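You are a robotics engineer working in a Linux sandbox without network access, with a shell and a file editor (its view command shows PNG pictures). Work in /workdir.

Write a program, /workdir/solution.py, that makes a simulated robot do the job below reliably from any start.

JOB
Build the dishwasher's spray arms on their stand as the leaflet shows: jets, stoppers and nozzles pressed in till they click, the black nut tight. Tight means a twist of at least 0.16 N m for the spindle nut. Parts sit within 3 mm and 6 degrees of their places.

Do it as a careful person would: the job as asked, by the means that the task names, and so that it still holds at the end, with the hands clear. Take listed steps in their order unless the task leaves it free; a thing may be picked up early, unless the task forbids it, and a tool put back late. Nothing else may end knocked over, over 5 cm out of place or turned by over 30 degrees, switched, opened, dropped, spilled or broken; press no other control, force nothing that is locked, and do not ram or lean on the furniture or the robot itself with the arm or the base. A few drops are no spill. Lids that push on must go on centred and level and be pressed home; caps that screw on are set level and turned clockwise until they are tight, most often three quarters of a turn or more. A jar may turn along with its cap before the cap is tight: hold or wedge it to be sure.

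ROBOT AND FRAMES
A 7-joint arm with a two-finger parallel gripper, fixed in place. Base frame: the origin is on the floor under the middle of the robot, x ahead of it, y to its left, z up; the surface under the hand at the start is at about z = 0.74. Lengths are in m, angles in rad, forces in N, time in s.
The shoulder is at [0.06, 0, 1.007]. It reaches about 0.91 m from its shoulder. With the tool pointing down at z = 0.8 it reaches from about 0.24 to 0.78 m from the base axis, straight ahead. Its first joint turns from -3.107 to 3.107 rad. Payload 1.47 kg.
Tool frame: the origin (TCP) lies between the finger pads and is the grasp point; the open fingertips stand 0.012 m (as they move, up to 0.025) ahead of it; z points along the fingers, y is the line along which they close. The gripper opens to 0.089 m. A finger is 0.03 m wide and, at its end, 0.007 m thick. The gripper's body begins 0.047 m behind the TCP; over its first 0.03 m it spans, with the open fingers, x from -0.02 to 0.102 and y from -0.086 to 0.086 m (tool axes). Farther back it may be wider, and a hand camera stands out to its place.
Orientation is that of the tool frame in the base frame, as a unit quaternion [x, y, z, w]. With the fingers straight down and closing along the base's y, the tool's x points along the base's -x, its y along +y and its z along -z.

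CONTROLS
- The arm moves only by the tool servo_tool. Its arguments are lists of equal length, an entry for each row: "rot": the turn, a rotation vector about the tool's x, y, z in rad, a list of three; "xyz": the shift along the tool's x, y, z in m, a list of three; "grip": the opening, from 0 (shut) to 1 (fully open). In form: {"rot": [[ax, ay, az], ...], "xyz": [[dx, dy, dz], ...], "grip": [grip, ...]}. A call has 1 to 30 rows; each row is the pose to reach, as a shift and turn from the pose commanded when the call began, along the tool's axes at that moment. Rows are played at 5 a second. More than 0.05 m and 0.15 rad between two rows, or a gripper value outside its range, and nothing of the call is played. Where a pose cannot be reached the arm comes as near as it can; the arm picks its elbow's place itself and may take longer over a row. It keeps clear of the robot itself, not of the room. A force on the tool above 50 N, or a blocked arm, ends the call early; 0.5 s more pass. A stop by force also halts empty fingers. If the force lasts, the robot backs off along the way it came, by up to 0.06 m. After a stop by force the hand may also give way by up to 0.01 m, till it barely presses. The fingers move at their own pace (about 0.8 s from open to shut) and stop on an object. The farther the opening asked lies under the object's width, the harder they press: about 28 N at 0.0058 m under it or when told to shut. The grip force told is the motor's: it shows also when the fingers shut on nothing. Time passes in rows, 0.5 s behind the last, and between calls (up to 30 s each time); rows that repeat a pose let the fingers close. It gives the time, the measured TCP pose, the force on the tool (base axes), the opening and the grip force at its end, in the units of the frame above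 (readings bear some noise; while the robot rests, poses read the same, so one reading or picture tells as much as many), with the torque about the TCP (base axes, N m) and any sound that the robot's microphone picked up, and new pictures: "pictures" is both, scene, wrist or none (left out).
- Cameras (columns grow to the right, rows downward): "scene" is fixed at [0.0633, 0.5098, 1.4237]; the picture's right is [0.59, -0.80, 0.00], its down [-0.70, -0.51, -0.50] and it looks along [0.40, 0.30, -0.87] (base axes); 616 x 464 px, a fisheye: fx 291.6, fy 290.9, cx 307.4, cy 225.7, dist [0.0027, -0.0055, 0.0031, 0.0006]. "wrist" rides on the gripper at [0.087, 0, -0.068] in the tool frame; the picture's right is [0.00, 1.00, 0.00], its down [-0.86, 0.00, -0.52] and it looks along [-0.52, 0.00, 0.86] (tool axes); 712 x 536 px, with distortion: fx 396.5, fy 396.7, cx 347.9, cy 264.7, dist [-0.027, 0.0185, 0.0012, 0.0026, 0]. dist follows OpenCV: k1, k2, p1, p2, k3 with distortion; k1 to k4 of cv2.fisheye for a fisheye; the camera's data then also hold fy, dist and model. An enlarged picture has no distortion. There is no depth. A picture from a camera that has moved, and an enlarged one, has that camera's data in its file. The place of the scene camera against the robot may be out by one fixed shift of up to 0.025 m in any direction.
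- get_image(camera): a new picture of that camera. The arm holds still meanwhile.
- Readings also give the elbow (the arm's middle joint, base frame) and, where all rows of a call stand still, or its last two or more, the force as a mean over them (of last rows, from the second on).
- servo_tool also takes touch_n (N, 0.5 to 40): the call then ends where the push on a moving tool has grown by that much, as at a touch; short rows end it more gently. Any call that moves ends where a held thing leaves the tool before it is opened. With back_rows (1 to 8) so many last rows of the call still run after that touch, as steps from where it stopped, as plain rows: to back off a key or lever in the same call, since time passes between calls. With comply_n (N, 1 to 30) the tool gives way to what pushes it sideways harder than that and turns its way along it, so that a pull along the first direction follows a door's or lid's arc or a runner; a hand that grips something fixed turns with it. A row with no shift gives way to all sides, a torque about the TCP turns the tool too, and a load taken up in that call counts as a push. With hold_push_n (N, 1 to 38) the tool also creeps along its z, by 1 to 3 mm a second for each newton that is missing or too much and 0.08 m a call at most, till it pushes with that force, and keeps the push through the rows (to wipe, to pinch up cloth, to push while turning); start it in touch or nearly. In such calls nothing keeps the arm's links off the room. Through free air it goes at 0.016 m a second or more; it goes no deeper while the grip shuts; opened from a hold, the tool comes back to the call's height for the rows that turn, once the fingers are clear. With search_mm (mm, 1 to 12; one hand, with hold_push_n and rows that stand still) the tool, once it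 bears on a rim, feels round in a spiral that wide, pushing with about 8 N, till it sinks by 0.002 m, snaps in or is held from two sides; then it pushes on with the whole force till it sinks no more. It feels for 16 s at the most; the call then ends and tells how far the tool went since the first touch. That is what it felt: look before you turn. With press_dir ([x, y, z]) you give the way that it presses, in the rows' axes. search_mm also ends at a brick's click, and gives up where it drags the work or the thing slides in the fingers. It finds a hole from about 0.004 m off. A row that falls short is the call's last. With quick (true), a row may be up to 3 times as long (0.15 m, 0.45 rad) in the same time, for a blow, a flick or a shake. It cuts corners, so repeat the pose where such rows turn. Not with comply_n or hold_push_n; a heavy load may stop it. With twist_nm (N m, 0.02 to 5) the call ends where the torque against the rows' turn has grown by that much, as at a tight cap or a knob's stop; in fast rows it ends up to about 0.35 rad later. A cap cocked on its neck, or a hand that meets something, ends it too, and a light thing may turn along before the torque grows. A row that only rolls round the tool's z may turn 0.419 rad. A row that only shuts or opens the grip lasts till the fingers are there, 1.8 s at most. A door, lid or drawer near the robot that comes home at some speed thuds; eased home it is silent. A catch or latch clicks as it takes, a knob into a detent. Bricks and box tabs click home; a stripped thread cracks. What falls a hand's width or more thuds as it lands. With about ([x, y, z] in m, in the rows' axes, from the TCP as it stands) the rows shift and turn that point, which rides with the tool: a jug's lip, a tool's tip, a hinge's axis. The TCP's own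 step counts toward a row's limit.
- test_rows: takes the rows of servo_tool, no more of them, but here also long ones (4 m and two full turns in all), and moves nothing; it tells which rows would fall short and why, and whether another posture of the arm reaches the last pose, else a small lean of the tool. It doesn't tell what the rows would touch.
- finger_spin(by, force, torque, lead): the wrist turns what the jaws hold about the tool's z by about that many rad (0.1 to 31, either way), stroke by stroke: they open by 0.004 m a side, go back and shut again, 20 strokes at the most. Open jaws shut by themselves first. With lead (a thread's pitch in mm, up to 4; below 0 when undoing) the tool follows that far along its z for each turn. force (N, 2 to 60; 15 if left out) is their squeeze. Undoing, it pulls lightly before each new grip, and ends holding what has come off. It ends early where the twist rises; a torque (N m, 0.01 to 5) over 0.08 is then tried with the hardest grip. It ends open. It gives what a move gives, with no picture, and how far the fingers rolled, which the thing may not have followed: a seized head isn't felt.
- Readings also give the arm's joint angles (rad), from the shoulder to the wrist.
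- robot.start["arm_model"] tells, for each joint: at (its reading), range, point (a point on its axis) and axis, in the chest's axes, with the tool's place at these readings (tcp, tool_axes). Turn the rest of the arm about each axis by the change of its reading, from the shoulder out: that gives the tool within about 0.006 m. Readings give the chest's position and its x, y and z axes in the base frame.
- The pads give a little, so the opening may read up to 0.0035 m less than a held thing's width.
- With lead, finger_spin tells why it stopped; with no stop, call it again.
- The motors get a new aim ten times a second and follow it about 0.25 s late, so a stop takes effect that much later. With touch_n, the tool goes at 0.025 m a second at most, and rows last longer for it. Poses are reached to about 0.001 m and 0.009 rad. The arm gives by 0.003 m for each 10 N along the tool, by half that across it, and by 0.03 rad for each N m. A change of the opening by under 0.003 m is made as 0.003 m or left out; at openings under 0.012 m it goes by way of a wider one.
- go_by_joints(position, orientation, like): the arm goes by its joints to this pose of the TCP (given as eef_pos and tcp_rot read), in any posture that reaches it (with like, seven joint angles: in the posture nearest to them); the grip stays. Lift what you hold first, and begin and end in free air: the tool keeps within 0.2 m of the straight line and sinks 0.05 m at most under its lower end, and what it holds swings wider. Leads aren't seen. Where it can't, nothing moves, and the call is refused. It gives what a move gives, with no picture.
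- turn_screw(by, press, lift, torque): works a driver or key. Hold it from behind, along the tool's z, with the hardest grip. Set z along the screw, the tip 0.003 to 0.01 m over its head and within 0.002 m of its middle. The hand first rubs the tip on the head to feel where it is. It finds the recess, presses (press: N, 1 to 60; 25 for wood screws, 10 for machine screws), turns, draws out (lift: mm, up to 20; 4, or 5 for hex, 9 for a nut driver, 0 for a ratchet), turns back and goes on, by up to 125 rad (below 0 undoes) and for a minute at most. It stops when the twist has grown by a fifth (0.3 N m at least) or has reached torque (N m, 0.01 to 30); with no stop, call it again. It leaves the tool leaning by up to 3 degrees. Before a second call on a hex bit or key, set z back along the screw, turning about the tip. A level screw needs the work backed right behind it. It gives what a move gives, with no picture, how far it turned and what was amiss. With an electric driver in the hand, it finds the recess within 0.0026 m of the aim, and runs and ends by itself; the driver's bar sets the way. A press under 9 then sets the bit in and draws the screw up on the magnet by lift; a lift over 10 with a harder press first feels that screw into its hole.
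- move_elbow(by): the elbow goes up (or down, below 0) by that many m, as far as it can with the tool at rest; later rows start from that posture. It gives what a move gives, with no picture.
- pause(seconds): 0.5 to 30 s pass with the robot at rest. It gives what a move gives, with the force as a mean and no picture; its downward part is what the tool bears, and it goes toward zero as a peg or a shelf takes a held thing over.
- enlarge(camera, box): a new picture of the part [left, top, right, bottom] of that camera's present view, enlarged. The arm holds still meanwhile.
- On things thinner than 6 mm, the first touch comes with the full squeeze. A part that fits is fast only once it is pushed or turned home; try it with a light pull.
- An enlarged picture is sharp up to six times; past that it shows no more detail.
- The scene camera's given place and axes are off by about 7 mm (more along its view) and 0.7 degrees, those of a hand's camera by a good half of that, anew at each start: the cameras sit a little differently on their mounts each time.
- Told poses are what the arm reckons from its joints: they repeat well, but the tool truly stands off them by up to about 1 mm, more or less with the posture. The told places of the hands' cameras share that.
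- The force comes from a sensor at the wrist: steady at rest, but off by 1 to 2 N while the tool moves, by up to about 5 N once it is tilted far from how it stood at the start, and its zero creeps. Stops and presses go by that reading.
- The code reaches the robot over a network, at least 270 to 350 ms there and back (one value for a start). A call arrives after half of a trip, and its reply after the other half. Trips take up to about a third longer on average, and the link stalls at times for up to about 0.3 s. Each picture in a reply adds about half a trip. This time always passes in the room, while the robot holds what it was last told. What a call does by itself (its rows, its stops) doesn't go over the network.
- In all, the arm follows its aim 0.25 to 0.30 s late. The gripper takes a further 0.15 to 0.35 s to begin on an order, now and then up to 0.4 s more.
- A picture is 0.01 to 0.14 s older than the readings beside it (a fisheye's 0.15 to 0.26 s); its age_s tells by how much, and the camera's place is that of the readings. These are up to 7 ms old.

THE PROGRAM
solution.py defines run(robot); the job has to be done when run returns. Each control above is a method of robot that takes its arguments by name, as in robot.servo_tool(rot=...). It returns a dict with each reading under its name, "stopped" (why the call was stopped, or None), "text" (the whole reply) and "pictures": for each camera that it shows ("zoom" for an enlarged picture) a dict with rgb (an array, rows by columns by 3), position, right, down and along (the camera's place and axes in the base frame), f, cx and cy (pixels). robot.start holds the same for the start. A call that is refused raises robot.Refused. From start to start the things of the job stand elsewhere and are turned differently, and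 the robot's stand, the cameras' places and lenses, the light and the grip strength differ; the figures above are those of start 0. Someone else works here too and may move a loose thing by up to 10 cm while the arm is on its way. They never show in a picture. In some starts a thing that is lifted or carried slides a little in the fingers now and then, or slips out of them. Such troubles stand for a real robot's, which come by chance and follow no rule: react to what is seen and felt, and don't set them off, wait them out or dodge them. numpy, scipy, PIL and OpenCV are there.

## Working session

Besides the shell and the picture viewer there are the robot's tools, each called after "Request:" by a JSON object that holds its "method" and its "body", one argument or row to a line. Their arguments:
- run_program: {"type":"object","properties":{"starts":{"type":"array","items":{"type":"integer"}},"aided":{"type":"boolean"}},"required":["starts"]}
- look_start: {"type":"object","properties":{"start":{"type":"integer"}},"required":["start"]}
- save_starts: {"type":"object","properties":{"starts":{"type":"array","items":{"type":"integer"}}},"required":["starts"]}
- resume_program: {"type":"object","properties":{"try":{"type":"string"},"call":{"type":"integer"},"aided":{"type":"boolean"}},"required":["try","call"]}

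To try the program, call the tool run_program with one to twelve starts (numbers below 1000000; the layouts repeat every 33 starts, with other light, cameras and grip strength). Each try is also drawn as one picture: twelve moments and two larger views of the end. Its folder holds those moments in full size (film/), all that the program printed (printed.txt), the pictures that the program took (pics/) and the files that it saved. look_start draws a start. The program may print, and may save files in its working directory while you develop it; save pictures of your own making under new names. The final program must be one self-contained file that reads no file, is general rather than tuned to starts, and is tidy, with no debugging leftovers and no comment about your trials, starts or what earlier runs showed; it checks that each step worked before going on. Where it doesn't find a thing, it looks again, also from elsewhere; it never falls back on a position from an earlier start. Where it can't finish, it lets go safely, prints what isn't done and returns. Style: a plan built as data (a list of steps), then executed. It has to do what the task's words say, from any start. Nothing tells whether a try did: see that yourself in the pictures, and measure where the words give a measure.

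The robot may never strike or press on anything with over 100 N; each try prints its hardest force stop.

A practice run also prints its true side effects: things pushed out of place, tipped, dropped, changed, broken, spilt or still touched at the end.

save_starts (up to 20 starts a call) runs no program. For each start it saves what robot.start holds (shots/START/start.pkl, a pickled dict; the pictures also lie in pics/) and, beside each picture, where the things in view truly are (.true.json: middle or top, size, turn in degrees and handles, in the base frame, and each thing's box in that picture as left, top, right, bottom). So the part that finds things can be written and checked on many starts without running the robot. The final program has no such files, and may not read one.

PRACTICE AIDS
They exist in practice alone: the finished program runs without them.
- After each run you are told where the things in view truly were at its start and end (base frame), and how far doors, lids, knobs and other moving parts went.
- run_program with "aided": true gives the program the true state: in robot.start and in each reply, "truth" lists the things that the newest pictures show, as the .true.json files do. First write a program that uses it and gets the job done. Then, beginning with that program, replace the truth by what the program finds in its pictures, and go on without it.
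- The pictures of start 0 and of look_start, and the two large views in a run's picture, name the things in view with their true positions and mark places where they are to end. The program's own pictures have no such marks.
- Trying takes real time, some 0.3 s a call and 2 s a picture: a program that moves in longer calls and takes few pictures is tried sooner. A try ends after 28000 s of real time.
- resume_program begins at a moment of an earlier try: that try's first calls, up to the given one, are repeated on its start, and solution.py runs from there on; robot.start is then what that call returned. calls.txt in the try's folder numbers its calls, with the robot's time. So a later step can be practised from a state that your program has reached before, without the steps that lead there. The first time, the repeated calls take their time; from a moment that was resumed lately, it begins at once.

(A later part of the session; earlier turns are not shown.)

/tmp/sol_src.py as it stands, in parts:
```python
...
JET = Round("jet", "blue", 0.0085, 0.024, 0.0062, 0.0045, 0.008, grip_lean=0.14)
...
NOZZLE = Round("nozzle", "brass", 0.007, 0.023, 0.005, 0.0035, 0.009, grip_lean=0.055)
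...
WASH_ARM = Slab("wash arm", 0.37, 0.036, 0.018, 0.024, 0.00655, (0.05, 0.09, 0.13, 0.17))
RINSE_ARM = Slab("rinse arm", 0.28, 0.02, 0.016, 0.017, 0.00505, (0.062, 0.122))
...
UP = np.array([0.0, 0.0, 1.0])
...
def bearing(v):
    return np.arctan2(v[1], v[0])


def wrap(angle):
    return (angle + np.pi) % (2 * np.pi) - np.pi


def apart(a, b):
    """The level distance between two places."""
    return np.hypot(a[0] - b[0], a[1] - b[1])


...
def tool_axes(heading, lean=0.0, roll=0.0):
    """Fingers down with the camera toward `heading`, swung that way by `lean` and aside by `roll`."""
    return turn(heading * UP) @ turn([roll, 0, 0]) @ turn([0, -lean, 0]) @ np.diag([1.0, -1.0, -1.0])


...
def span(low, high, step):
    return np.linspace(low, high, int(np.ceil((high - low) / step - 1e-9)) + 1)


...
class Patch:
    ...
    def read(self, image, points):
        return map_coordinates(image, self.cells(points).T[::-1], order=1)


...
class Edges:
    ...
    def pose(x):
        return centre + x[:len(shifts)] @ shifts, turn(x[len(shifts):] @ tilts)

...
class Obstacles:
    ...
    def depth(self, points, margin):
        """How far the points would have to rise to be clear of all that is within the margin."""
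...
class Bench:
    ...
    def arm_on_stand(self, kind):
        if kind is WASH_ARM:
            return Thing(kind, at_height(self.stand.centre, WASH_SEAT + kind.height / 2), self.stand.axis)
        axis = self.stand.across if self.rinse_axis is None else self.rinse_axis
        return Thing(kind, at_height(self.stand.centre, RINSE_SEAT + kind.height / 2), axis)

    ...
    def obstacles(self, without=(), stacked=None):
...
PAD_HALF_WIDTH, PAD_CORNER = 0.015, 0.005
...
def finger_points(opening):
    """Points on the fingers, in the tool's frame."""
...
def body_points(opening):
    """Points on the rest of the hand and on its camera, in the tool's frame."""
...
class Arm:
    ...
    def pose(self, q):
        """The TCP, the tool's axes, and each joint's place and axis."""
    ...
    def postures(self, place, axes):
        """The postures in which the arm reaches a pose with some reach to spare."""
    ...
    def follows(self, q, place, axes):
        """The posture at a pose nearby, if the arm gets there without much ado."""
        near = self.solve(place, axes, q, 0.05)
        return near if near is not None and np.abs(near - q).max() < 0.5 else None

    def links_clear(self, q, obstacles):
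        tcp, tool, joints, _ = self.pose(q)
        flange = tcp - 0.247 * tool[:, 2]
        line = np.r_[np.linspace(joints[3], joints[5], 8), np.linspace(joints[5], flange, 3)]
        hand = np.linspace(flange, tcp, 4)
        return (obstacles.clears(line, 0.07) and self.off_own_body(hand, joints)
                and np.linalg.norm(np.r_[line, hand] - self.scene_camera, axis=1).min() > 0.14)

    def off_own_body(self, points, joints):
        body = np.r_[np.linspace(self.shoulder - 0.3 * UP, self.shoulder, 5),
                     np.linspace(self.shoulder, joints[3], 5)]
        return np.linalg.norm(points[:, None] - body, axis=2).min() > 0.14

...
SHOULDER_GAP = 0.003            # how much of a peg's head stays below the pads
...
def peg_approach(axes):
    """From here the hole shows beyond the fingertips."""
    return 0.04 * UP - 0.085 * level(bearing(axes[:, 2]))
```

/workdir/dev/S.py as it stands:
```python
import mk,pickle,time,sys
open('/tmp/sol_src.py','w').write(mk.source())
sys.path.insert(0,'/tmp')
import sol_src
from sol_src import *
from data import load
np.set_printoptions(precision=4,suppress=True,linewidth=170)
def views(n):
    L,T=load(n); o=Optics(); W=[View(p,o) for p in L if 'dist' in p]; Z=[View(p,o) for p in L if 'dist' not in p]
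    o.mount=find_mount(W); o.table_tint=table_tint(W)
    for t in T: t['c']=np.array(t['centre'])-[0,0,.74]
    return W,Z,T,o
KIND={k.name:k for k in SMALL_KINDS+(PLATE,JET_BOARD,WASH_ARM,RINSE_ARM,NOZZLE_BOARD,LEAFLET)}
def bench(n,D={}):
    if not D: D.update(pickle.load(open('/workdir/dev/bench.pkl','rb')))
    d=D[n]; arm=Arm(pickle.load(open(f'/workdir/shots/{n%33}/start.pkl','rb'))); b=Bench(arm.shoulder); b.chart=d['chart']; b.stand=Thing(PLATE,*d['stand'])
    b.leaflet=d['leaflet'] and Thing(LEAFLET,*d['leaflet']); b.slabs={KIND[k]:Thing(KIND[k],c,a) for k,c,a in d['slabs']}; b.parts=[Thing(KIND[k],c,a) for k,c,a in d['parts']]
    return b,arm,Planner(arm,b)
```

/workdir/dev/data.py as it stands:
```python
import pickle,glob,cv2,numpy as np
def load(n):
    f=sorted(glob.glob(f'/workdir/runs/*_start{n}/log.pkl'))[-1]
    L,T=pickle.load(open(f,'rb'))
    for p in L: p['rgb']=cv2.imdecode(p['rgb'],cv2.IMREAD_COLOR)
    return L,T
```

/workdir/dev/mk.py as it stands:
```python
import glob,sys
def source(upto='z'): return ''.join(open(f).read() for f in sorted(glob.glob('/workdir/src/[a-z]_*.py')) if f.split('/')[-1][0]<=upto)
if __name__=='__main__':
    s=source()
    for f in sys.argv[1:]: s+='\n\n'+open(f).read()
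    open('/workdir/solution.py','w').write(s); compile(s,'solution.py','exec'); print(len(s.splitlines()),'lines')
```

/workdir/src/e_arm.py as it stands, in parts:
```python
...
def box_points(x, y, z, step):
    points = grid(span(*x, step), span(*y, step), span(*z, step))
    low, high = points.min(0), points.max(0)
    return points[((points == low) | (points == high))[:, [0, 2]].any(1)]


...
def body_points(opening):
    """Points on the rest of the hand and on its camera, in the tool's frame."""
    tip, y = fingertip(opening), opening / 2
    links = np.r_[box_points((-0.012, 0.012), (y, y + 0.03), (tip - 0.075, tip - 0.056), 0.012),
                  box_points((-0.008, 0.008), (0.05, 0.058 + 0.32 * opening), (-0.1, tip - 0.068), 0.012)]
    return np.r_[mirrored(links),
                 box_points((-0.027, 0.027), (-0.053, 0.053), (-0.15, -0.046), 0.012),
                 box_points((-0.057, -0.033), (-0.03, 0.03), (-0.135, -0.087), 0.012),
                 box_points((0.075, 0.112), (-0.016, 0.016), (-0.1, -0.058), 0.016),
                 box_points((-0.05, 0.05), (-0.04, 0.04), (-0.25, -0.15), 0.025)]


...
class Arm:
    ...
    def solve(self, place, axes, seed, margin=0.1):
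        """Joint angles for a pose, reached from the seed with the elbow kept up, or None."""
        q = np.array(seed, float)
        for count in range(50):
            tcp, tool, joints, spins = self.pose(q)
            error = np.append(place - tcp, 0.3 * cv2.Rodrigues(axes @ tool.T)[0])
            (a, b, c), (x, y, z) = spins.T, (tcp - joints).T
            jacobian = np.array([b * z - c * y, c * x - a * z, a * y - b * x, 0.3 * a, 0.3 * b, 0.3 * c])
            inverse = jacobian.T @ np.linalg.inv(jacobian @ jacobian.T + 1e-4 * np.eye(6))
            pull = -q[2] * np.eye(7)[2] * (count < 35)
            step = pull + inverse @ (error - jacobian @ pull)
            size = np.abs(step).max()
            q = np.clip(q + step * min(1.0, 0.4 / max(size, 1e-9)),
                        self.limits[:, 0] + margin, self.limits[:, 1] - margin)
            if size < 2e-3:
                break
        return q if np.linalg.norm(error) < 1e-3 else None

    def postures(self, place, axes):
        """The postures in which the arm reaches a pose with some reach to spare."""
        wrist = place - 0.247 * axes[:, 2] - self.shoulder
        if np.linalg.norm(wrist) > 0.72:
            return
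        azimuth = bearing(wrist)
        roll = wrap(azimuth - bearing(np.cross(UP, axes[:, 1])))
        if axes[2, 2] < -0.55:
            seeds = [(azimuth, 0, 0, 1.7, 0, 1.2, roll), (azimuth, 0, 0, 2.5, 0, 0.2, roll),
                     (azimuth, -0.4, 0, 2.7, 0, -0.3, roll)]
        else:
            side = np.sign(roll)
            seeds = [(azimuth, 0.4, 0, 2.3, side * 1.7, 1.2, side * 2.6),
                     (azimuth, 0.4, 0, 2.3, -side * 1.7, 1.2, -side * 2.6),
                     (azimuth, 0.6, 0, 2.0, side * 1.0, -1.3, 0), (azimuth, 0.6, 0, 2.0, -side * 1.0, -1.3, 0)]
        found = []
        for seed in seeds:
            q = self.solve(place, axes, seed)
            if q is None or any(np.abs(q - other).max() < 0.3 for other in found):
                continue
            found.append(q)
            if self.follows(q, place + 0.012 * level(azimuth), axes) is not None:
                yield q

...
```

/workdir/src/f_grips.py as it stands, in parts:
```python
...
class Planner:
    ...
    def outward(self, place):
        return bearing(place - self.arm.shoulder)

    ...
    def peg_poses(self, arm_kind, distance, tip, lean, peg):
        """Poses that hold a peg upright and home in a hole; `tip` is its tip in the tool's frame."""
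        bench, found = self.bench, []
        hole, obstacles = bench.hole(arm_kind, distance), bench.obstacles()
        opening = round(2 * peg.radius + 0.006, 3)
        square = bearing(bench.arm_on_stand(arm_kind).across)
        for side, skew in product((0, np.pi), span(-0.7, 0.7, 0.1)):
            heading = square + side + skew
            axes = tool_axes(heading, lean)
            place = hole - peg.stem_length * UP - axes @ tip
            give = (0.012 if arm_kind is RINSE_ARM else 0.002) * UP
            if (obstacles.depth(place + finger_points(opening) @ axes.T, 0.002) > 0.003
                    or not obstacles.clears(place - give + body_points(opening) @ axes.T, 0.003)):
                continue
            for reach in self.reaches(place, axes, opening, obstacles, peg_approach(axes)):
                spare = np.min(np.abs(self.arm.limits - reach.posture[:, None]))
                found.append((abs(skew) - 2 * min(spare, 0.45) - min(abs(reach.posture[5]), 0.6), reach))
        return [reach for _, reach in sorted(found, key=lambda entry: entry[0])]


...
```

```bash
cd /workdir/dev; export OMP_NUM_THREADS=1
cat > p5.py <<'E'
from S import *
for n,d in ((38,0.05),(38,0.13),(60,0.05),(41,-0.09),(58,0.09)):
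    b,arm,pl=bench(n); b.slabs.pop(WASH_ARM); b.stacked=2; peg=JET
    tip=np.array([-PAD_HALF_WIDTH-SHOULDER_GAP-peg.stem_length,0,0.02]); lean=np.pi/2-peg.grip_lean
    hole,ob=b.hole(WASH_ARM,d),b.obstacles(); op=0.023; print(n,d,'r',apart(hole,arm.shoulder))
    for skew in span(-1.2,1.2,0.15):
        axes=tool_axes(bearing(b.stand.across)+skew,lean); place=hole-peg.stem_length*UP-axes@tip
        s='%5.2f fing %.3f body %.3f'%(skew,ob.depth(place+finger_points(op)@axes.T,0.002),ob.depth(place+body_points(op)@axes.T,0.003))
        for q in arm.postures(place,axes):
            s+=' | %s links %d own %d app %d up %d'%(q.round(1),arm.links_clear(q,ob),arm.off_own_body(np.linspace(place-0.247*axes[:,2],place,4),arm.pose(q)[2]),arm.follows(q,place+peg_approach(axes),axes) is not None,arm.follows(q,place+0.04*UP,axes) is not None)
        print(s)
print(arm.limits.T)
E
python3 p5.py | cut -c1-230; ls ../runs/023_start0/pics ../runs/01[2-5]_start0/pics | head -80
```

```text
38 0.05 r 0.4521274869538226
-1.20 fing 0.059 body 0.052 | [ 1.3  0.6 -0.   2.3 -1.4  1.5  2.8] links 1 own 1 app 1 up 1 | [ 1.3  1.1  0.   1.9  1.7 -1.5 -0.2] links 0 own 1 app 1 up 1
-1.05 fing 0.059 body 0.052 | [ 1.3  1.   0.   2.1  1.6 -1.4 -0. ] links 0 own 1 app 1 up 1
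-0.90 fing 0.060 body 0.052 | [ 1.3  1.   0.   2.3  1.4 -1.5  0.1] links 0 own 1 app 1 up 1
-0.75 fing 0.060 body -0.000 | [ 1.2  1.   0.   2.4  1.2 -1.5  0.2] links 0 own 1 app 1 up 1
-0.60 fing -0.002 body -0.013
-0.45 fing -0.002 body -0.013
-0.30 fing -0.002 body -0.022
-0.15 fing -0.002 body -0.022
 0.00 fing -0.002 body -0.022
 0.15 fing -0.002 body -0.022
 0.30 fing -0.002 body -0.022
 0.45 fing -0.002 body -0.021 | [ 0.1  1.  -0.   2.5 -1.1 -1.6 -0.3] links 0 own 1 app 1 up 1
 0.60 fing -0.002 body -0.013 | [ 0.   1.  -0.   2.3 -1.3 -1.5 -0.2] links 0 own 1 app 1 up 1
 0.75 fing -0.002 body -0.000 | [ 0.   1.  -0.   2.2 -1.5 -1.4 -0. ] links 0 own 1 app 1 up 1
 0.90 fing -0.002 body -0.000 | [ 0.1  0.5  0.   2.3  1.5  1.4 -2.9] links 1 own 1 app 1 up 1 | [ 0.   1.  -0.   2.  -1.7 -1.4  0.1] links 0 own 1 app 1 up 1
 1.05 fing -0.002 body 0.007 | [ 0.1  0.6  0.   2.2  1.3  1.5 -2.8] links 1 own 1 app 1 up 1 | [ 0.   1.1 -0.   1.8 -1.8 -1.5  0.2] links 0 own 1 app 1 up 1
 1.20 fing -0.002 body 0.024 | [ 0.1  0.7  0.   2.1  1.2  1.6 -2.7] links 1 own 1 app 1 up 1 | [ 0.1  1.2  0.   1.6 -1.9 -1.6  0.4] links 0 own 1 app 0 up 1
38 0.13 r 0.4686635942970336
-1.20 fing -0.002 body 0.057 | [ 1.1  1.   0.   2.1  1.5 -1.4 -0.1] links 0 own 1 app 1 up 1
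-1.05 fing -0.002 body 0.040 | [ 1.1  1.   0.   2.2  1.3 -1.5  0.1] links 0 own 1 app 1 up 1
-0.90 fing -0.002 body -0.000 | [ 1.   1.   0.   2.4  1.1 -1.5  0.2] links 0 own 1 app 1 up 1
-0.75 fing -0.002 body -0.000
-0.60 fing -0.002 body -0.013
-0.45 fing -0.002 body -0.020
-0.30 fing -0.002 body -0.024
-0.15 fing -0.002 body -0.024
 0.00 fing -0.002 body -0.024
 0.15 fing -0.002 body -0.024
 0.30 fing -0.002 body -0.024 | [-0.   1.  -0.   2.4 -1.1 -1.5 -0.2] links 0 own 1 app 1 up 1
 0.45 fing -0.002 body -0.024 | [-0.1  1.  -0.   2.2 -1.3 -1.5 -0.1] links 0 own 1 app 1 up 1
 0.60 fing -0.002 body -0.024 | [-0.1  1.  -0.   2.1 -1.5 -1.4  0. ] links 0 own 1 app 1 up 1
 0.75 fing -0.002 body -0.013 | [-0.1  0.6  0.   2.3  1.5  1.4 -2.8] links 1 own 1 app 1 up 1 | [-0.1  1.1 -0.   1.9 -1.7 -1.4  0.2] links 0 own 1 app 1 up 1
 0.90 fing -0.002 body -0.013 | [-0.1  0.6  0.   2.1  1.3  1.5 -2.8] links 1 own 1 app 1 up 1 | [-0.1  1.1 -0.   1.7 -1.8 -1.5  0.3] links 0 own 1 app 1 up 1
 1.05 fing -0.002 body -0.013 | [-0.1  0.7  0.   2.   1.2  1.6 -2.7] links 1 own 1 app 1 up 1
 1.20 fing -0.002 body -0.013 | [-0.1  0.8  0.   1.8  1.1  1.7 -2.7] links 1 own 1 app 1 up 1
60 0.05 r 0.5001882141452886
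-1.20 fing 0.059 body 0.052 | [ 1.2  0.6 -0.   2.1 -1.5  1.5  2.8] links 1 own 1 app 1 up 1 | [ 1.2  1.1  0.   1.7  1.7 -1.5 -0.3] links 0 own 1 app 1 up 1
-1.05 fing 0.059 body 0.052 | [ 1.2  1.1  0.   1.9  1.5 -1.4 -0.2] links 0 own 1 app 1 up 1
-0.90 fing 0.060 body 0.052 | [ 1.2  1.   0.   2.1  1.3 -1.4 -0. ] links 0 own 1 app 1 up 1
-0.75 fing 0.060 body -0.000 | [-0.6  2.   1.1  2.6  2.6  2.   1.6] links 1 own 1 app 0 up 1 | [ 1.2  1.   0.   2.2  1.1 -1.5  0.1] links 0 own 1 app 1 up 1
-0.60 fing -0.002 body -0.013 | [ 1.1  1.  -0.   2.4  0.9 -1.5  0.2] links 0 own 1 app 1 up 1
-0.45 fing -0.002 body -0.013
-0.30 fing -0.002 body -0.017
-0.15 fing -0.002 body -0.017
 0.00 fing -0.002 body -0.017
 0.15 fing -0.002 body -0.032
 0.30 fing -0.002 body -0.029
 0.45 fing -0.002 body -0.017 | [ 2.   2.  -1.   2.6 -2.6  1.9 -1.5] links 1 own 1 app 0 up 1 | [ 0.2  1.   0.   2.3 -1.  -1.5 -0.1] links 0 own 1 app 1 up 1
 0.60 fing -0.002 body -0.013 | [ 0.1  1.  -0.   2.2 -1.2 -1.4 -0. ] links 0 own 1 app 1 up 1
 0.75 fing -0.002 body -0.000 | [ 0.1  1.  -0.   2.  -1.4 -1.4  0.1] links 0 own 1 app 1 up 1
 0.90 fing -0.002 body -0.000 | [ 0.1  1.1 -0.   1.8 -1.6 -1.4  0.2] links 0 own 1 app 1 up 1
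 1.05 fing -0.002 body 0.007 | [ 0.1  0.7  0.   2.1  1.4  1.5 -2.7] links 1 own 1 app 1 up 1 | [ 0.1  1.2 -0.   1.6 -1.8 -1.5  0.4] links 0 own 1 app 1 up 1
 1.20 fing -0.002 body 0.024 | [ 0.1  0.7  0.   1.9  1.3  1.6 -2.7] links 1 own 1 app 1 up 1
41 -0.09 r 0.5539272407811674
-1.20 fing -0.002 body -0.000 | [ 1.4  0.9 -0.   1.7 -1.3  1.6  2.6] links 1 own 1 app 1 up 1
-1.05 fing -0.002 body -0.000 | [ 1.4  0.8 -0.   1.8 -1.4  1.5  2.6] links 1 own 1 app 1 up 1 | [ 1.4  1.4 -0.   1.1  1.8 -1.5 -0.6] links 0 own 1 app 0 up 1
-0.90 fing -0.002 body -0.000 | [ 1.4  1.2 -0.   1.5  1.6 -1.4 -0.5] links 0 own 1 app 1 up 1
-0.75 fing -0.002 body -0.000 | [ 1.4  1.1  0.   1.7  1.5 -1.4 -0.3] links 0 own 1 app 1 up 1
-0.60 fing -0.002 body -0.013 | [ 1.4  1.1  0.   1.9  1.3 -1.4 -0.2] links 0 own 1 app 1 up 1
-0.45 fing -0.002 body -0.017 | [ 1.4  1.  -0.   2.1  1.  -1.4 -0. ] links 0 own 1 app 1 up 1
-0.30 fing -0.002 body -0.017 | [ 1.3  1.  -0.   2.2  0.8 -1.5  0. ] links 0 own 1 app 1 up 1
-0.15 fing -0.002 body -0.017 | [ 1.2  1.  -0.   2.3  0.5 -1.5  0.1] links 0 own 1 app 0 up 1
 0.00 fing -0.002 body -0.017
 0.15 fing -0.002 body -0.017
 0.30 fing -0.002 body -0.017
 0.45 fing -0.002 body -0.017 | [ 0.7  1.   0.   2.3 -0.5 -1.5 -0.1] links 0 own 1 app 0 up 1
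 0.60 fing -0.002 body -0.000 | [ 0.6  1.   0.   2.2 -0.8 -1.5 -0. ] links 0 own 1 app 1 up 1
 0.75 fing -0.002 body 0.046 | [ 0.5  1.   0.   2.1 -1.  -1.4  0. ] links 0 own 1 app 1 up 1
 0.90 fing -0.002 body 0.065 | [ 0.5  1.1 -0.   1.9 -1.3 -1.4  0.1] links 0 own 1 app 1 up 1
 1.05 fing -0.002 body 0.063 | [ 0.4  1.1 -0.   1.7 -1.5 -1.4  0.3] links 0 own 1 app 1 up 1
 1.20 fing -0.002 body 0.063 | [ 0.4  1.2  0.   1.5 -1.6 -1.4  0.5] links 0 own 1 app 1 up 1
58 0.09 r 0.5030593119021346
-1.20 fing -0.002 body 0.063 | [ 1.   1.  -0.   1.4 -1.   1.9  2.5] links 0 own 1 app 1 up 1
-1.05 fing -0.002 body 0.063 | [ 1.   0.9 -0.   1.6 -1.1  1.8  2.6] links 1 own 1 app 1 up 1
-0.90 fing -0.002 body 0.065 | [ 1.1  0.8 -0.   1.8 -1.2  1.6  2.6] links 1 own 1 app 1 up 1
-0.75 fing -0.002 body 0.046 | [ 1.1  0.7 -0.   1.9 -1.3  1.6  2.7] links 1 own 1 app 1 up 1 | [ 1.1  1.3 -0.   1.3  1.9 -1.6 -0.5] links 0 own 1 app 0 up 1
-0.60 fing -0.002 body -0.000 | [ 1.1  0.7 -0.   2.1 -1.4  1.5  2.7] links 1 own 1 app 1 up 1 | [ 1.1  1.2  0.   1.6  1.7 -1.5 -0.4] links 0 own 1 app 1 up 1
-0.45 fing -0.002 body -0.019 | [ 1.1  1.1  0.   1.8  1.6 -1.4 -0.2] links 0 own 1 app 1 up 1
-0.30 fing -0.002 body -0.019 | [ 1.1  1.   0.   2.   1.4 -1.4 -0.1] links 0 own 1 app 1 up 1
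-0.15 fing -0.002 body -0.019 | [-0.6  2.   1.1  2.5  2.7  2.1  1.6] links 1 own 1 app 0 up 1 | [ 1.1  1.   0.   2.2  1.2 -1.4  0. ] links 0 own 1 app 1 up 1
 0.00 fing -0.002 body -0.019 | [ 1.   1.  -0.   2.3  1.  -1.5  0.1] links 0 own 1 app 1 up 1
 0.15 fing -0.002 body -0.019
 0.30 fing -0.002 body -0.019
 0.45 fing -0.002 body -0.018
 0.60 fing -0.002 body -0.013
 0.75 fing -0.002 body -0.000
 0.90 fing -0.002 body -0.000
 1.05 fing -0.002 body -0.000 | [ 2.   2.  -1.   2.6 -2.6  1.8 -1.5] links 1 own 1 app 0 up 1 | [ 0.1  1.   0.   2.3 -0.9 -1.5 -0.1] links 0 own 1 app 1 up 1
 1.20 fing -0.002 body -0.000 | [ 1.8  2.  -1.1  2.6 -2.6  2.1 -1.6] links 1 own 1 app 0 up 1 | [ 0.   1.  -0.   2.2 -1.2 -1.5 -0.1] links 0 own 1 app 1 up 1
[[-3.0543 -2.0246 -3.0543 -0.0524 -3.0543 -1.6581 -3.0543]
 [ 3.0543  2.0595  3.0543  3.1591  3.0543  3.1067  3.0543]]
../runs/012_start0/pics:
043_wrist.json
043_wrist.png
046_zoom.json
046_zoom.png
049_zoom.json
049_zoom.png
056_wrist.json
056_wrist.png
057_zoom.json
057_zoom.png
059_zoom.json
059_zoom.png
080_zoom.json
080_zoom.png
081_scene.json
081_scene.png
084_zoom.json
084_zoom.png
085_scene.json
085_scene.png

../runs/013_start0/pics:
098_zoom.json
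098_zoom.png
101_scene.json
101_scene.png
113_zoom.json
113_zoom.png
115_scene.json
115_scene.png
118_scene.json
118_scene.png
127_zoom.json
127_zoom.png
130_scene.json
130_scene.png
142_zoom.json
142_zoom.png
144_scene.json
144_scene.png
145_zoom.json
145_zoom.png

../runs/014_start0/pics:
149_scene.json
149_scene.png
151_scene.json
151_scene.png
153_scene.json
153_scene.png
155_scene.json
155_scene.png
157_scene.json
157_scene.png
159_scene.json
159_scene.png
162_scene.json
162_scene.png
163_scene.json
163_scene.png
166_scene.json
166_scene.png
167_scene.json
167_scene.png
170_scene.json
170_scene.png
171_scene.json
171_scene.png
172_wrist.json
172_wrist.png

../runs/015_start0/pics:
150_scene.json
150_scene.png
152_scene.json
152_scene.png
154_scene.json
154_scene.png
156_scene.json
```

```bash
cd /workdir/dev; export OMP_NUM_THREADS=1
cat > p6.py <<'E'
from S import *
b,arm,pl=bench(38)
def ik(place,axes,q3,seed):
    def f(x):
        q=np.r_[x[:2],q3,x[2:]]; t,R=arm.pose(q)[:2]; return np.r_[t-place,0.3*cv2.Rodrigues(axes@R.T)[0].ravel()]
    r=least_squares(f,np.r_[seed[:2],seed[3:]]); q=np.r_[r.x[:2],q3,r.x[2:]]
    return q if r.cost<1e-9 else None
for r in (0.43,0.48,0.55,0.62):
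  for off in (0.0,0.2,0.4,0.55,0.7,0.85,1.0):
    axes=tool_axes(off,1.43); place=np.array([0.06+r,0,0.078])-0.02*axes[:,2]; s=''
    seed=np.array([-0.5,0.5,0,2.3,1.6,1.3,-2.9])
    for q3 in (0,0.3,0.6,0.9,-0.3,-0.6):
        q=ik(place,axes,q3,seed-np.eye(7)[0]*q3*0.8)
        if q is None: s+='  none              '; continue
        q[[4,6]]=wrap(q[[4,6]]); J=arm.pose(q)[2]
        s+=' [%.1f q7 %5.2f m%5.2f z%.2f]'%(q3,q[6],np.min(np.r_[q-arm.limits[:,0],arm.limits[:,1]-q]),J[5,2])
    print(r,off,s)
E
python3 p6.py | cut -c1-200
```

```text
0.43 0.0  [0.0 q7  3.14 m-0.09 z0.19] [0.3 q7  3.06 m-0.03 z0.19] [0.6 q7  2.95 m 0.04 z0.19] [0.9 q7  2.73 m 0.19 z0.18] [-0.3 q7 -3.06 m-0.03 z0.19] [-0.6 q7 -2.95 m 0.04 z0.19]
0.43 0.2  [0.0 q7  3.12 m-0.07 z0.19] [0.3 q7  3.05 m 0.01 z0.19] [0.6 q7  2.96 m 0.10 z0.19] [0.9 q7  2.79 m 0.27 z0.19] [-0.3 q7 -3.09 m-0.04 z0.19] [-0.6 q7 -3.00 m 0.06 z0.19]
0.43 0.4  [0.0 q7 -3.13 m-0.07 z0.19] [0.3 q7  3.10 m-0.05 z0.19] [0.6 q7  3.03 m 0.02 z0.19] [0.9 q7  2.92 m 0.13 z0.19] [-0.3 q7 -3.07 m-0.02 z0.19] [-0.6 q7 -3.00 m 0.05 z0.19]
0.43 0.55  [0.0 q7 -3.08 m-0.02 z0.19] [0.3 q7 -3.12 m-0.06 z0.19] [0.6 q7  3.12 m-0.07 z0.19] [0.9 q7  3.05 m 0.00 z0.19] [-0.3 q7 -3.04 m 0.02 z0.19] [-0.6 q7 -2.98 m 0.07 z0.19]
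0.43 0.7  [0.0 q7 -3.02 m 0.04 z0.19] [0.3 q7 -3.04 m 0.02 z0.19] [0.6 q7 -3.06 m-0.01 z0.19] [0.9 q7 -3.09 m-0.03 z0.19] [-0.3 q7 -2.99 m 0.06 z0.19] [-0.6 q7 -2.95 m 0.10 z0.19]
0.43 0.85  [0.0 q7 -2.95 m 0.10 z0.19] [0.3 q7 -2.96 m 0.10 z0.19] [0.6 q7 -2.95 m 0.10 z0.19] [0.9 q7 -2.93 m 0.12 z0.19] [-0.3 q7 -2.94 m 0.11 z0.19] [-0.6 q7 -2.92 m 0.13 z0.19]
0.43 1.0  [0.0 q7 -2.89 m 0.16 z0.19] [0.3 q7 -2.88 m 0.18 z0.19] [0.6 q7 -2.85 m 0.21 z0.19] [0.9 q7 -2.77 m 0.28 z0.19] [-0.3 q7 -2.90 m 0.16 z0.19] [-0.6 q7 -2.90 m 0.16 z0.19]
0.48 0.0  [0.0 q7  3.14 m-0.09 z0.19] [0.3 q7  3.05 m-0.04 z0.19] [0.6 q7  2.93 m 0.03 z0.19] [0.9 q7  2.70 m 0.14 z0.18] [-0.3 q7 -3.05 m-0.04 z0.19] [-0.6 q7 -2.93 m 0.02 z0.19]
0.48 0.2  [0.0 q7 -3.12 m-0.07 z0.19] [0.3 q7  3.08 m-0.02 z0.19] [0.6 q7  2.97 m 0.09 z0.19] [0.9 q7  2.77 m 0.28 z0.19] [-0.3 q7 -3.04 m 0.02 z0.19] [-0.6 q7 -2.93 m 0.13 z0.19]
0.48 0.4  [0.0 q7 -3.07 m-0.02 z0.19] [0.3 q7 -3.14 m-0.09 z0.19] [0.6 q7  3.06 m-0.01 z0.19] [0.9 q7  2.92 m 0.13 z0.19] [-0.3 q7 -3.00 m 0.05 z0.19] [-0.6 q7 -2.91 m 0.14 z0.19]
0.48 0.55  [0.0 q7 -3.02 m 0.04 z0.19] [0.3 q7 -3.07 m-0.01 z0.19] [0.6 q7 -3.13 m-0.07 z0.19] [0.9 q7  3.06 m-0.01 z0.19] [-0.3 q7 -2.96 m 0.09 z0.19] [-0.6 q7 -2.89 m 0.16 z0.19]
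0.48 0.7  [0.0 q7 -2.95 m 0.10 z0.19] [0.3 q7 -2.98 m 0.07 z0.19] [0.6 q7 -3.02 m 0.04 z0.19] [0.9 q7 -3.06 m-0.00 z0.19] [-0.3 q7 -2.91 m 0.14 z0.19] [-0.6 q7 -2.86 m 0.19 z0.19]
0.48 0.85  [0.0 q7 -2.89 m 0.17 z0.19] [0.3 q7 -2.90 m 0.16 z0.19] [0.6 q7 -2.90 m 0.15 z0.19] [0.9 q7 -2.89 m 0.17 z0.19] [-0.3 q7 -2.87 m 0.19 z0.19] [-0.6 q7 -2.83 m 0.22 z0.19]
0.48 1.0  [0.0 q7 -2.82 m 0.23 z0.19] [0.3 q7 -2.81 m 0.24 z0.19] [0.6 q7 -2.79 m 0.27 z0.19] [0.9 q7 -2.71 m 0.34 z0.18] [-0.3 q7 -2.82 m 0.23 z0.19] [-0.6 q7 -2.81 m 0.25 z0.19]
0.55 0.0  [0.0 q7  3.14 m-0.09 z0.19] [0.3 q7  3.03 m-0.04 z0.19] [0.6 q7  2.88 m 0.01 z0.19] [0.9 q7  2.63 m 0.10 z0.18] [-0.3 q7 -3.03 m-0.04 z0.19] [-0.6 q7 -2.88 m 0.01 z0.19]
0.55 0.2  [0.0 q7 -3.08 m-0.02 z0.19] [0.3 q7  3.10 m-0.04 z0.19] [0.6 q7  2.96 m 0.09 z0.19] [0.9 q7  2.73 m 0.32 z0.18] [-0.3 q7 -2.97 m 0.09 z0.19] [-0.6 q7 -2.83 m 0.16 z0.19]
0.55 0.4  [0.0 q7 -3.00 m 0.05 z0.19] [0.3 q7 -3.09 m-0.03 z0.19] [0.6 q7  3.09 m-0.03 z0.19] [0.9 q7  2.91 m 0.14 z0.19] [-0.3 q7 -2.91 m 0.15 z0.19] [-0.6 q7 -2.80 m 0.26 z0.19]
0.55 0.55  [0.0 q7 -2.93 m 0.12 z0.19] [0.3 q7 -3.00 m 0.05 z0.19] [0.6 q7 -3.08 m-0.03 z0.19] [0.9 q7  3.09 m-0.03 z0.19] [-0.3 q7 -2.86 m 0.19 z0.19] [-0.6 q7 -2.77 m 0.29 z0.19]
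0.55 0.7  [0.0 q7 -2.86 m 0.19 z0.19] [0.3 q7 -2.91 m 0.15 z0.19] [0.6 q7 -2.95 m 0.10 z0.19] [0.9 q7 -3.00 m 0.05 z0.19] [-0.3 q7 -2.81 m 0.25 z0.19] [-0.6 q7 -2.73 m 0.32 z0.18]
0.55 0.85  [0.0 q7 -2.79 m 0.27 z0.19] [0.3 q7 -2.81 m 0.25 z0.19] [0.6 q7 -2.82 m 0.24 z0.19] [0.9 q7 -2.80 m 0.25 z0.19] [-0.3 q7 -2.75 m 0.30 z0.19] [-0.6 q7 -2.70 m 0.35 z0.18]
0.55 1.0  [0.0 q7 -2.72 m 0.34 z0.18] [0.3 q7 -2.71 m 0.34 z0.18] [0.6 q7 -2.69 m 0.37 z0.18] [0.9 q7 -2.61 m 0.44 z0.18] [-0.3 q7 -2.70 m 0.35 z0.18] [-0.6 q7 -2.67 m 0.38 z0.18]
0.62 0.0  [0.0 q7 -3.14 m-0.09 z0.19] [0.3 q7  3.00 m-0.04 z0.19] [0.6 q7  2.82 m 0.01 z0.19] [0.9 q7  2.55 m 0.08 z0.18] [-0.3 q7 -3.00 m-0.04 z0.19] [-0.6 q7 -2.82 m 0.01 z0.19]
0.62 0.2  [0.0 q7 -3.04 m 0.02 z0.19] [0.3 q7  3.11 m-0.06 z0.19] [0.6 q7  2.95 m 0.11 z0.19] [0.9 q7  2.69 m 0.37 z0.18] [-0.3 q7 -2.90 m 0.15 z0.19] [-0.6 q7 -2.74 m 0.14 z0.18]
0.62 0.4  [0.0 q7 -2.93 m 0.13 z0.19] [0.3 q7 -3.04 m 0.02 z0.19] [0.6 q7  3.11 m-0.06 z0.19] [0.9 q7  2.92 m 0.14 z0.19] [-0.3 q7 -2.82 m 0.24 z0.19] [-0.6 q7 -2.68 m 0.37 z0.18]
0.62 0.55  [0.0 q7 -2.84 m 0.21 z0.19] [0.3 q7 -2.93 m 0.13 z0.19] [0.6 q7 -3.02 m 0.03 z0.19] [0.9 q7  3.14 m-0.08 z0.19] [-0.3 q7 -2.76 m 0.30 z0.19] [-0.6 q7 -2.64 m 0.41 z0.18]
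0.62 0.7  [0.0 q7 -2.76 m 0.29 z0.19] [0.3 q7 -2.82 m 0.24 z0.19] [0.6 q7 -2.87 m 0.19 z0.19] [0.9 q7 -2.91 m 0.14 z0.19] [-0.3 q7 -2.70 m 0.36 z0.18] [-0.6 q7 -2.61 m 0.45 z0.18]
0.62 0.85  [0.0 q7 -2.68 m 0.38 z0.18] [0.3 q7 -2.70 m 0.35 z0.18] [0.6 q7 -2.71 m 0.34 z0.18] [0.9 q7 -2.68 m 0.37 z0.18] [-0.3 q7 -2.64 m 0.42 z0.18] [-0.6 q7 -2.57 m 0.48 z0.18]
0.62 1.0  [0.0 q7 -2.60 m 0.46 z0.18] [0.3 q7 -2.60 m 0.46 z0.18] [0.6 q7 -2.57 m 0.49 z0.18] [0.9 q7 -2.48 m 0.58 z0.17] [-0.3 q7 -2.58 m 0.48 z0.18] [-0.6 q7 -2.53 m 0.52 z0.18]
```

```bash
cd /workdir/dev; export OMP_NUM_THREADS=1
python3 - <<'E'
s=open('../src/e_arm.py').read()
s=s.replace('''"""Joint angles for a pose, reached from the seed with the elbow kept up, or None."""''','''"""Joint angles for a pose, reached from the seed with the elbow kept as it is, or None."""''')
s=s.replace("pull = -q[2] * np.eye(7)[2] * (count < 35)","pull = (seed[2] - q[2]) * np.eye(7)[2] * (count < 35)")
s=s.replace('''            side = np.sign(roll)
            seeds = [(azimuth, 0.4, 0, 2.3, side * 1.7, 1.2, side * 2.6),
                     (azimuth, 0.4, 0, 2.3, -side * 1.7, 1.2, -side * 2.6),
                     (azimuth, 0.6, 0, 2.0, side * 1.0, -1.3, 0), (azimuth, 0.6, 0, 2.0, -side * 1.0, -1.3, 0)]
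''','''            side = np.sign(roll)
            seeds = [(azimuth - 0.8 * side * swivel, 0.5, side * swivel, 2.3, -side * 1.7, 1.2, side * 2.6)
                     for swivel in (0.0, 0.6)]
''')
s=s.replace('''                 box_points((-0.027, 0.027), (-0.053, 0.053), (-0.15, -0.046), 0.012),
''','''                 box_points((-0.021, 0.027), (-0.053, 0.053), (-0.077, -0.046), 0.012),
                 box_points((-0.027, 0.027), (-0.053, 0.053), (-0.15, -0.077), 0.012),
''')
open('../src/e_arm.py','w').write(s)
s=open('../src/f_grips.py').read()
s=s.replace("span(-0.7, 0.7, 0.1)","span(-1.1, 1.1, 0.1)")
s=s.replace('''                found.append((abs(skew) - 2 * min(spare, 0.45) - min(abs(reach.posture[5]), 0.6), reach))
''','''                found.append((abs(skew) + 0.5 * abs(reach.posture[2]) - 5 * min(spare, 0.25), reach))
''')
open('../src/f_grips.py','w').write(s)
E
cat > p4.py <<'E'
from S import *
for n in map(int,sys.argv[1:] or range(33,66)):
    b,arm,pl=bench(n); t0=time.time(); s=''
    b.slabs.pop(WASH_ARM); b.stacked=2
    def show(kind,d,peg):
        tip=np.array([-PAD_HALF_WIDTH-SHOULDER_GAP-peg.stem_length,0,0.02])
        b.filled.discard((kind,d))
        R=pl.peg_poses(kind,d,tip,np.pi/2-peg.grip_lean,peg)
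        b.filled.add((kind,d))
        if not R: return ' ----'
        r=R[0]; sk=wrap(bearing(r.axes[:,2])-bearing(b.arm_on_stand(kind).across))
        return ' %d:%.1f%s'%(len(R),sk,'s' if abs(r.posture[2])>0.2 else '')
    H=(0.05,-0.05,0.09,-0.09,0.13,-0.13,0.17,-0.17)
    b.filled={(WASH_ARM,d) for d in H[:6]}
    for d in H: s+=show(WASH_ARM,d,JET)
    b.slabs.pop(RINSE_ARM); b.stacked=6; s+=' |'
    for d in (-0.062,-0.122): s+=show(RINSE_ARM,d,NOZZLE)
    print(n,'%.1f r=%.2f off=%.0f'%(time.time()-t0,apart(b.stand.centre,arm.shoulder),np.degrees(wrap(bearing(b.stand.across)-pl.outward(b.stand.centre)))),s,flush=True)
E
(timeout 570 python3 p4.py $(seq 33 48) > /tmp/p1a.txt 2>&1 & timeout 570 python3 p4.py $(seq 49 65) > /tmp/p1b.txt 2>&1; wait); cat /tmp/p1a.txt /tmp/p1b.txt
```

```text
33 1.6 r=0.50 off=7  7:0.4 5:0.6s 7:0.4 3:-0.4s 23:0.4 17:-0.7 25:0.3 19:-0.6 | 28:0.0 42:0.0
34 1.4 r=0.53 off=-0  7:0.4s 7:-0.4s 6:0.4 6:-0.4 21:0.5 21:-0.5 23:0.4 23:-0.4 | 28:0.0 46:0.0
35 1.6 r=0.46 off=-12  3:-0.6s 4:-0.4s ---- 6:-0.4 12:0.9 23:-0.4 14:0.8 25:-0.3 | 25:0.0 18:0.0
36 1.6 r=0.49 off=-24  8:-0.6 10:-0.3 3:-0.4s 13:-0.2 12:1.1 27:-0.1 9:1.0 26:0.0 | 22:0.0 32:0.0
37 1.8 r=0.45 off=7  3:0.4s 2:0.6s 4:0.4s 1:-0.4s 21:0.5 14:-0.8 23:0.4 16:-0.7 | 26:0.0 17:0.0
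38 2.0 r=0.45 off=1  3:0.4s 2:-0.4s 3:0.4s 2:-0.4s 18:0.6 17:-0.6 20:0.5 19:-0.5 | 28:-3.1 18:0.0
39 1.7 r=0.45 off=7  3:0.4s 2:0.6s 4:0.4s 1:-0.4s 21:0.5 14:-0.8 23:0.4 16:-0.7 | 26:0.0 18:0.0
40 1.7 r=0.45 off=7  3:0.4s 2:0.6s 4:0.4s 1:-0.4s 21:0.5 14:-0.8 23:0.4 16:-0.7 | 26:0.0 18:0.0
41 1.3 r=0.55 off=1  10:0.4s 9:-0.4s 7:0.4s 6:-0.4s 21:0.5 22:-0.5 23:0.4 23:-0.4 | 28:-3.1 50:0.0
42 1.7 r=0.45 off=7  3:0.4s 2:0.6s 4:0.4s 1:-0.4s 21:0.5 14:-0.8 23:0.4 16:-0.7 | 26:0.0 18:0.0
43 1.7 r=0.46 off=13  5:0.4 4:0.6s 7:0.4 ---- 23:0.3 12:-0.9 26:0.2 14:-0.8 | 25:0.0 18:-3.1
44 1.3 r=0.55 off=6  10:0.4 10:0.6 8:0.4 5:-0.4s 24:0.3 21:-0.6 26:0.2 22:-0.5 | 28:-3.1 48:-3.1
45 1.8 r=0.47 off=19  8:0.4 6:0.6 10:0.3 2:0.4s 27:0.2 10:-1.0 27:0.1 11:-0.9 | 25:-3.1 29:-3.1
46 1.6 r=0.45 off=1  3:0.4s 2:-0.4s 3:0.4s 2:-0.4s 18:0.6 17:-0.6 20:0.5 19:-0.5 | 28:-3.1 17:0.0
47 1.7 r=0.45 off=7  3:0.4s 2:0.6s 4:0.4s 1:-0.4s 21:0.5 14:-0.8 23:0.4 16:-0.7 | 26:0.0 18:0.0
48 1.8 r=0.43 off=-7  ---- 1:-0.4s ---- 3:-0.4s 12:0.8 20:-0.5 15:0.7 22:-0.4 | 25:3.1 17:3.1
49 1.7 r=0.49 off=11  6:0.4 5:0.6 8:0.4 2:0.4s 24:0.3 14:-0.8 26:0.2 16:-0.7 | 28:3.1 39:3.1
50 1.7 r=0.45 off=-6  2:-0.6s 3:-0.4s 1:0.4s 4:-0.4s 15:0.7 20:-0.5 17:0.6 23:-0.4 | 27:-3.1 17:-3.1
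51 1.9 r=0.45 off=1  3:0.4s 2:-0.4s 3:0.4s 2:-0.4s 18:0.6 17:-0.6 20:0.5 19:-0.5 | 28:-3.1 17:0.0
52 1.9 r=0.46 off=13  5:0.4 4:0.6s 7:0.4 ---- 24:0.3 12:-0.9 26:0.2 14:-0.8 | 25:-3.1 18:-3.1
53 1.7 r=0.45 off=-6  2:-0.6s 3:-0.4s 1:0.4s 4:-0.4s 15:0.7 20:-0.5 17:0.6 22:-0.4 | 27:0.0 17:-3.1
54 1.8 r=0.46 off=13  5:0.4 4:0.6s 7:0.4 1:0.4s 24:0.3 12:-0.9 26:0.2 14:-0.8 | 25:0.0 18:3.1
55 1.3 r=0.50 off=1  5:0.4s 5:-0.4s 4:0.4s 3:-0.4s 20:0.5 19:-0.6 22:0.4 21:-0.5 | 28:0.0 40:-3.1
56 1.7 r=0.46 off=-12  3:-0.6s 4:-0.4s ---- 6:-0.4 12:0.9 23:-0.4 14:0.8 25:-0.3 | 25:0.0 18:0.0
57 1.3 r=0.55 off=6  10:0.4 10:0.6 8:0.4 5:-0.4s 23:0.3 20:-0.6 25:0.3 22:-0.5 | 28:3.1 50:3.1
58 1.5 r=0.55 off=-39  17:-0.2 18:0.0 11:-0.3 18:0.0 19:-0.4 22:0.0 16:-0.4 20:0.0 | 11:0.0 24:0.1
59 1.7 r=0.45 off=-6  2:-0.6s 3:-0.4s 1:0.4s 4:-0.4s 15:0.7 20:-0.5 17:0.6 22:-0.4 | 27:0.0 17:-3.1
60 1.4 r=0.50 off=1  5:0.4s 5:-0.4s 4:0.4s 3:-0.4s 20:0.5 19:-0.6 22:0.4 21:-0.5 | 28:0.0 39:-3.1
61 2.0 r=0.45 off=1  3:0.4s 2:-0.4s 3:0.4s 2:-0.4s 18:0.6 17:-0.6 20:0.5 19:-0.5 | 28:-3.1 17:0.0
62 1.7 r=0.48 off=19  8:0.4 6:0.6 10:0.3 2:0.4s 27:0.2 11:-1.0 27:0.1 12:-0.9 | 25:3.1 29:3.1
63 1.4 r=0.50 off=6  6:0.4s 4:0.6s 6:0.4 3:-0.4s 22:0.4 17:-0.7 25:0.3 19:-0.6 | 28:-3.1 41:0.0
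64 1.8 r=0.45 off=7  3:0.4s 2:0.6s 4:0.4s 1:-0.4s 21:0.5 14:-0.8 23:0.3 16:-0.7 | 26:0.0 18:0.0
65 1.6 r=0.45 off=1  3:0.4s 2:-0.4s 3:0.4s 2:-0.4s 18:0.6 17:-0.6 20:0.5 19:-0.5 | 28:-3.1 17:0.0
```

```bash
cd /workdir/dev; export OMP_NUM_THREADS=1
sed -i 's/    b.filled={(WASH_ARM,d) for d in H\[:6\]}//; s/for d in (-0.062,-0.122)/for d in (-0.062,-0.122,0.062,0.122)/' p4.py
(timeout 570 python3 p4.py $(seq 33 48) > /tmp/p1a.txt 2>&1 & timeout 570 python3 p4.py $(seq 49 65) > /tmp/p1b.txt 2>&1; wait); cat /tmp/p1a.txt /tmp/p1b.txt
```

```text
33 1.8 r=0.50 off=7  16:0.6 11:-0.8 21:0.5 16:-0.8 23:0.4 17:-0.7 25:0.3 19:-0.6 | 28:0.0 42:0.0 8:-3.1 12:-3.1
34 1.7 r=0.53 off=-0  17:0.7 15:-0.7 20:0.6 20:-0.6 21:0.5 21:-0.5 23:0.4 23:-0.4 | 28:0.0 46:0.0 4:0.0 10:-0.1
35 2.0 r=0.46 off=-12  7:-0.7s 12:-0.6 10:1.0 20:-0.5 12:0.9 23:-0.4 14:0.8 25:-0.3 | 25:0.0 18:0.0 10:0.0 14:0.0
36 2.1 r=0.49 off=-24  12:-0.6 18:-0.3 14:2.1 27:-0.2 12:1.1 27:-0.1 9:1.0 26:0.0 | 22:0.0 32:0.0 10:0.0 12:0.0
37 2.5 r=0.45 off=7  11:0.7 6:-0.8s 18:0.6 12:-0.9 21:0.5 14:-0.8 23:0.4 16:-0.7 | 26:0.0 17:0.0 12:-3.1 16:-3.1
38 2.4 r=0.45 off=1  10:0.8 8:-0.8 16:0.7 15:-0.7 18:0.6 17:-0.6 20:0.5 19:-0.5 | 28:-3.1 18:0.0 12:0.0 18:-3.1
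39 2.1 r=0.45 off=7  11:0.7 6:-0.8s 18:0.6 12:-0.9 21:0.5 14:-0.8 23:0.4 16:-0.7 | 26:0.0 18:0.0 12:3.1 16:3.1
40 2.3 r=0.45 off=7  11:0.7 6:-0.8s 18:0.6 12:-0.9 21:0.5 14:-0.8 23:0.4 16:-0.7 | 26:0.0 18:0.0 12:3.1 16:3.1
41 1.4 r=0.55 off=1  20:0.6 17:-0.6 21:0.5 20:-0.6 21:0.5 22:-0.5 23:0.4 23:-0.4 | 28:-3.1 50:0.0 2:-3.1 8:-2.9
42 2.2 r=0.45 off=7  11:0.7 6:-0.8s 18:0.6 12:-0.9 21:0.5 14:-0.8 23:0.4 16:-0.7 | 26:0.0 18:0.0 12:3.1 16:3.1
43 2.3 r=0.46 off=13  13:0.6 7:0.6s 21:0.4 10:-1.0 23:0.3 12:-0.9 26:0.2 14:-0.8 | 25:0.0 18:-3.1 12:-3.1 16:-3.1
44 1.6 r=0.55 off=6  20:0.5 17:-0.7 22:0.4 19:-0.7 24:0.3 21:-0.6 26:0.2 22:-0.5 | 28:-3.1 48:-3.1 2:-3.1 8:-3.0
45 2.2 r=0.47 off=19  16:0.4 8:0.6 24:0.3 12:-1.1 27:0.2 10:-1.0 27:0.1 11:-0.9 | 25:-3.1 29:-3.1 10:-3.1 14:-3.1
46 2.1 r=0.45 off=1  10:0.8 7:-0.8 16:0.7 15:-0.8 18:0.6 17:-0.6 20:0.5 19:-0.5 | 28:-3.1 17:0.0 12:0.0 16:-3.1
47 2.1 r=0.45 off=7  11:0.7 6:-0.8s 18:0.6 12:-0.9 21:0.5 14:-0.8 23:0.4 16:-0.7 | 26:0.0 18:0.0 12:3.1 16:3.1
48 2.6 r=0.43 off=-7  3:0.8s 8:-0.7 10:0.9 17:-0.6 12:0.8 20:-0.5 15:0.7 22:-0.4 | 25:3.1 17:3.1 12:0.0 20:0.0
Traceback (most recent call last):
  File "/workdir/dev/p4.py", line 1, in <module>
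    from S import *
  File "/workdir/dev/S.py", line 7, in <module>
    np.set_printoptions(precision=4,suppress=True,linewidth=170)
    ^^
NameError: name 'np' is not defined
```

```bash
cd /workdir/dev; export OMP_NUM_THREADS=1
python3 - <<'E'
s=open('S.py').read()
s=s.replace("open('/tmp/sol_src.py','w').write(mk.source())","import os\nwith open(f'/tmp/sol_src{os.getpid()}.py','w') as f_: f_.write(mk.source())\nos.replace(f_.name,'/tmp/sol_src.py')")
open('S.py','w').write(s)
E
timeout 570 python3 p4.py $(seq 49 65) | cut -d'|' -f2 | tr '\n' ';';  timeout 570 python3 p4.py $(seq 49 65) | grep -c -e '----'; cd ..; ls runs/023_start0/pics runs/022_start0/pics runs/016_start0/pics; grep -n -i "left\|slip" runs/*/printed.txt | head
```

```text
 28:3.1 39:3.1 8:3.1 14:3.1; 27:-3.1 17:-3.1 12:0.0 18:0.0; 28:-3.1 17:0.0 12:0.0 18:-3.1; 25:-3.1 18:-3.1 12:-3.1 16:-3.1; 27:0.0 17:-3.1 12:0.0 18:0.0; 25:0.0 18:3.1 12:3.1 16:3.1; 28:0.0 40:-3.1 8:-3.1 12:-3.0; 25:0.0 18:0.0 10:0.0 18:0.0; 28:3.1 50:3.1 2:3.1 8:-3.0; 11:0.0 24:0.1 14:0.0 16:0.0; 27:0.0 17:-3.1 12:0.0 18:0.0; 28:0.0 39:-3.1 8:-3.1 12:-3.0; 28:-3.1 17:0.0 12:0.0 18:-3.1; 25:3.1 29:3.1 10:3.1 16:3.1; 28:-3.1 41:0.0 8:-3.1 12:-3.1; 26:0.0 18:0.0 12:-3.1 16:-3.1; 28:-3.1 17:0.0 12:0.0 18:-3.1;0
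runs/016_start0/pics:
175_scene.json
175_scene.png
180_scene.json
180_scene.png
188_zoom.json
188_zoom.png
193_wrist.json
193_wrist.png
194_zoom.json
194_zoom.png
210_zoom.json
210_zoom.png
211_scene.json
211_scene.png
215_zoom.json
215_zoom.png
216_scene.json
216_scene.png

runs/022_start0/pics:
191_zoom.json
191_zoom.png

runs/023_start0/pics:
191_zoom.json
191_zoom.png
196_zoom.json
196_zoom.png
200_zoom.json
200_zoom.png
203_zoom.json
203_zoom.png
206_zoom.json
206_zoom.png
209_zoom.json
209_zoom.png
212_zoom.json
212_zoom.png
216_zoom.json
216_zoom.png
219_zoom.json
219_zoom.png
222_zoom.json
222_zoom.png
225_zoom.json
225_zoom.png
228_zoom.json
228_zoom.png
231_zoom.json
231_zoom.png
runs/016_start0/printed.txt:26:z24 p [0.3711 0.2021 0.8485] o 0.0 ff 21.6 f [-0.3 -1.1  4.6] tq [0.1, 0.03, -0.09] | ['opening: 0.0', 'heard: thud', 'stopped in row 3: the held thing left the tool; the commanded pose is now the measured one']
runs/021_start0/printed.txt:26:on p -0.2 -4.6 -24.9 f 0.3 -0.4 -0.4 None stopped in row 15: the held thing left the tool; the commanded pose is now the measured one
```

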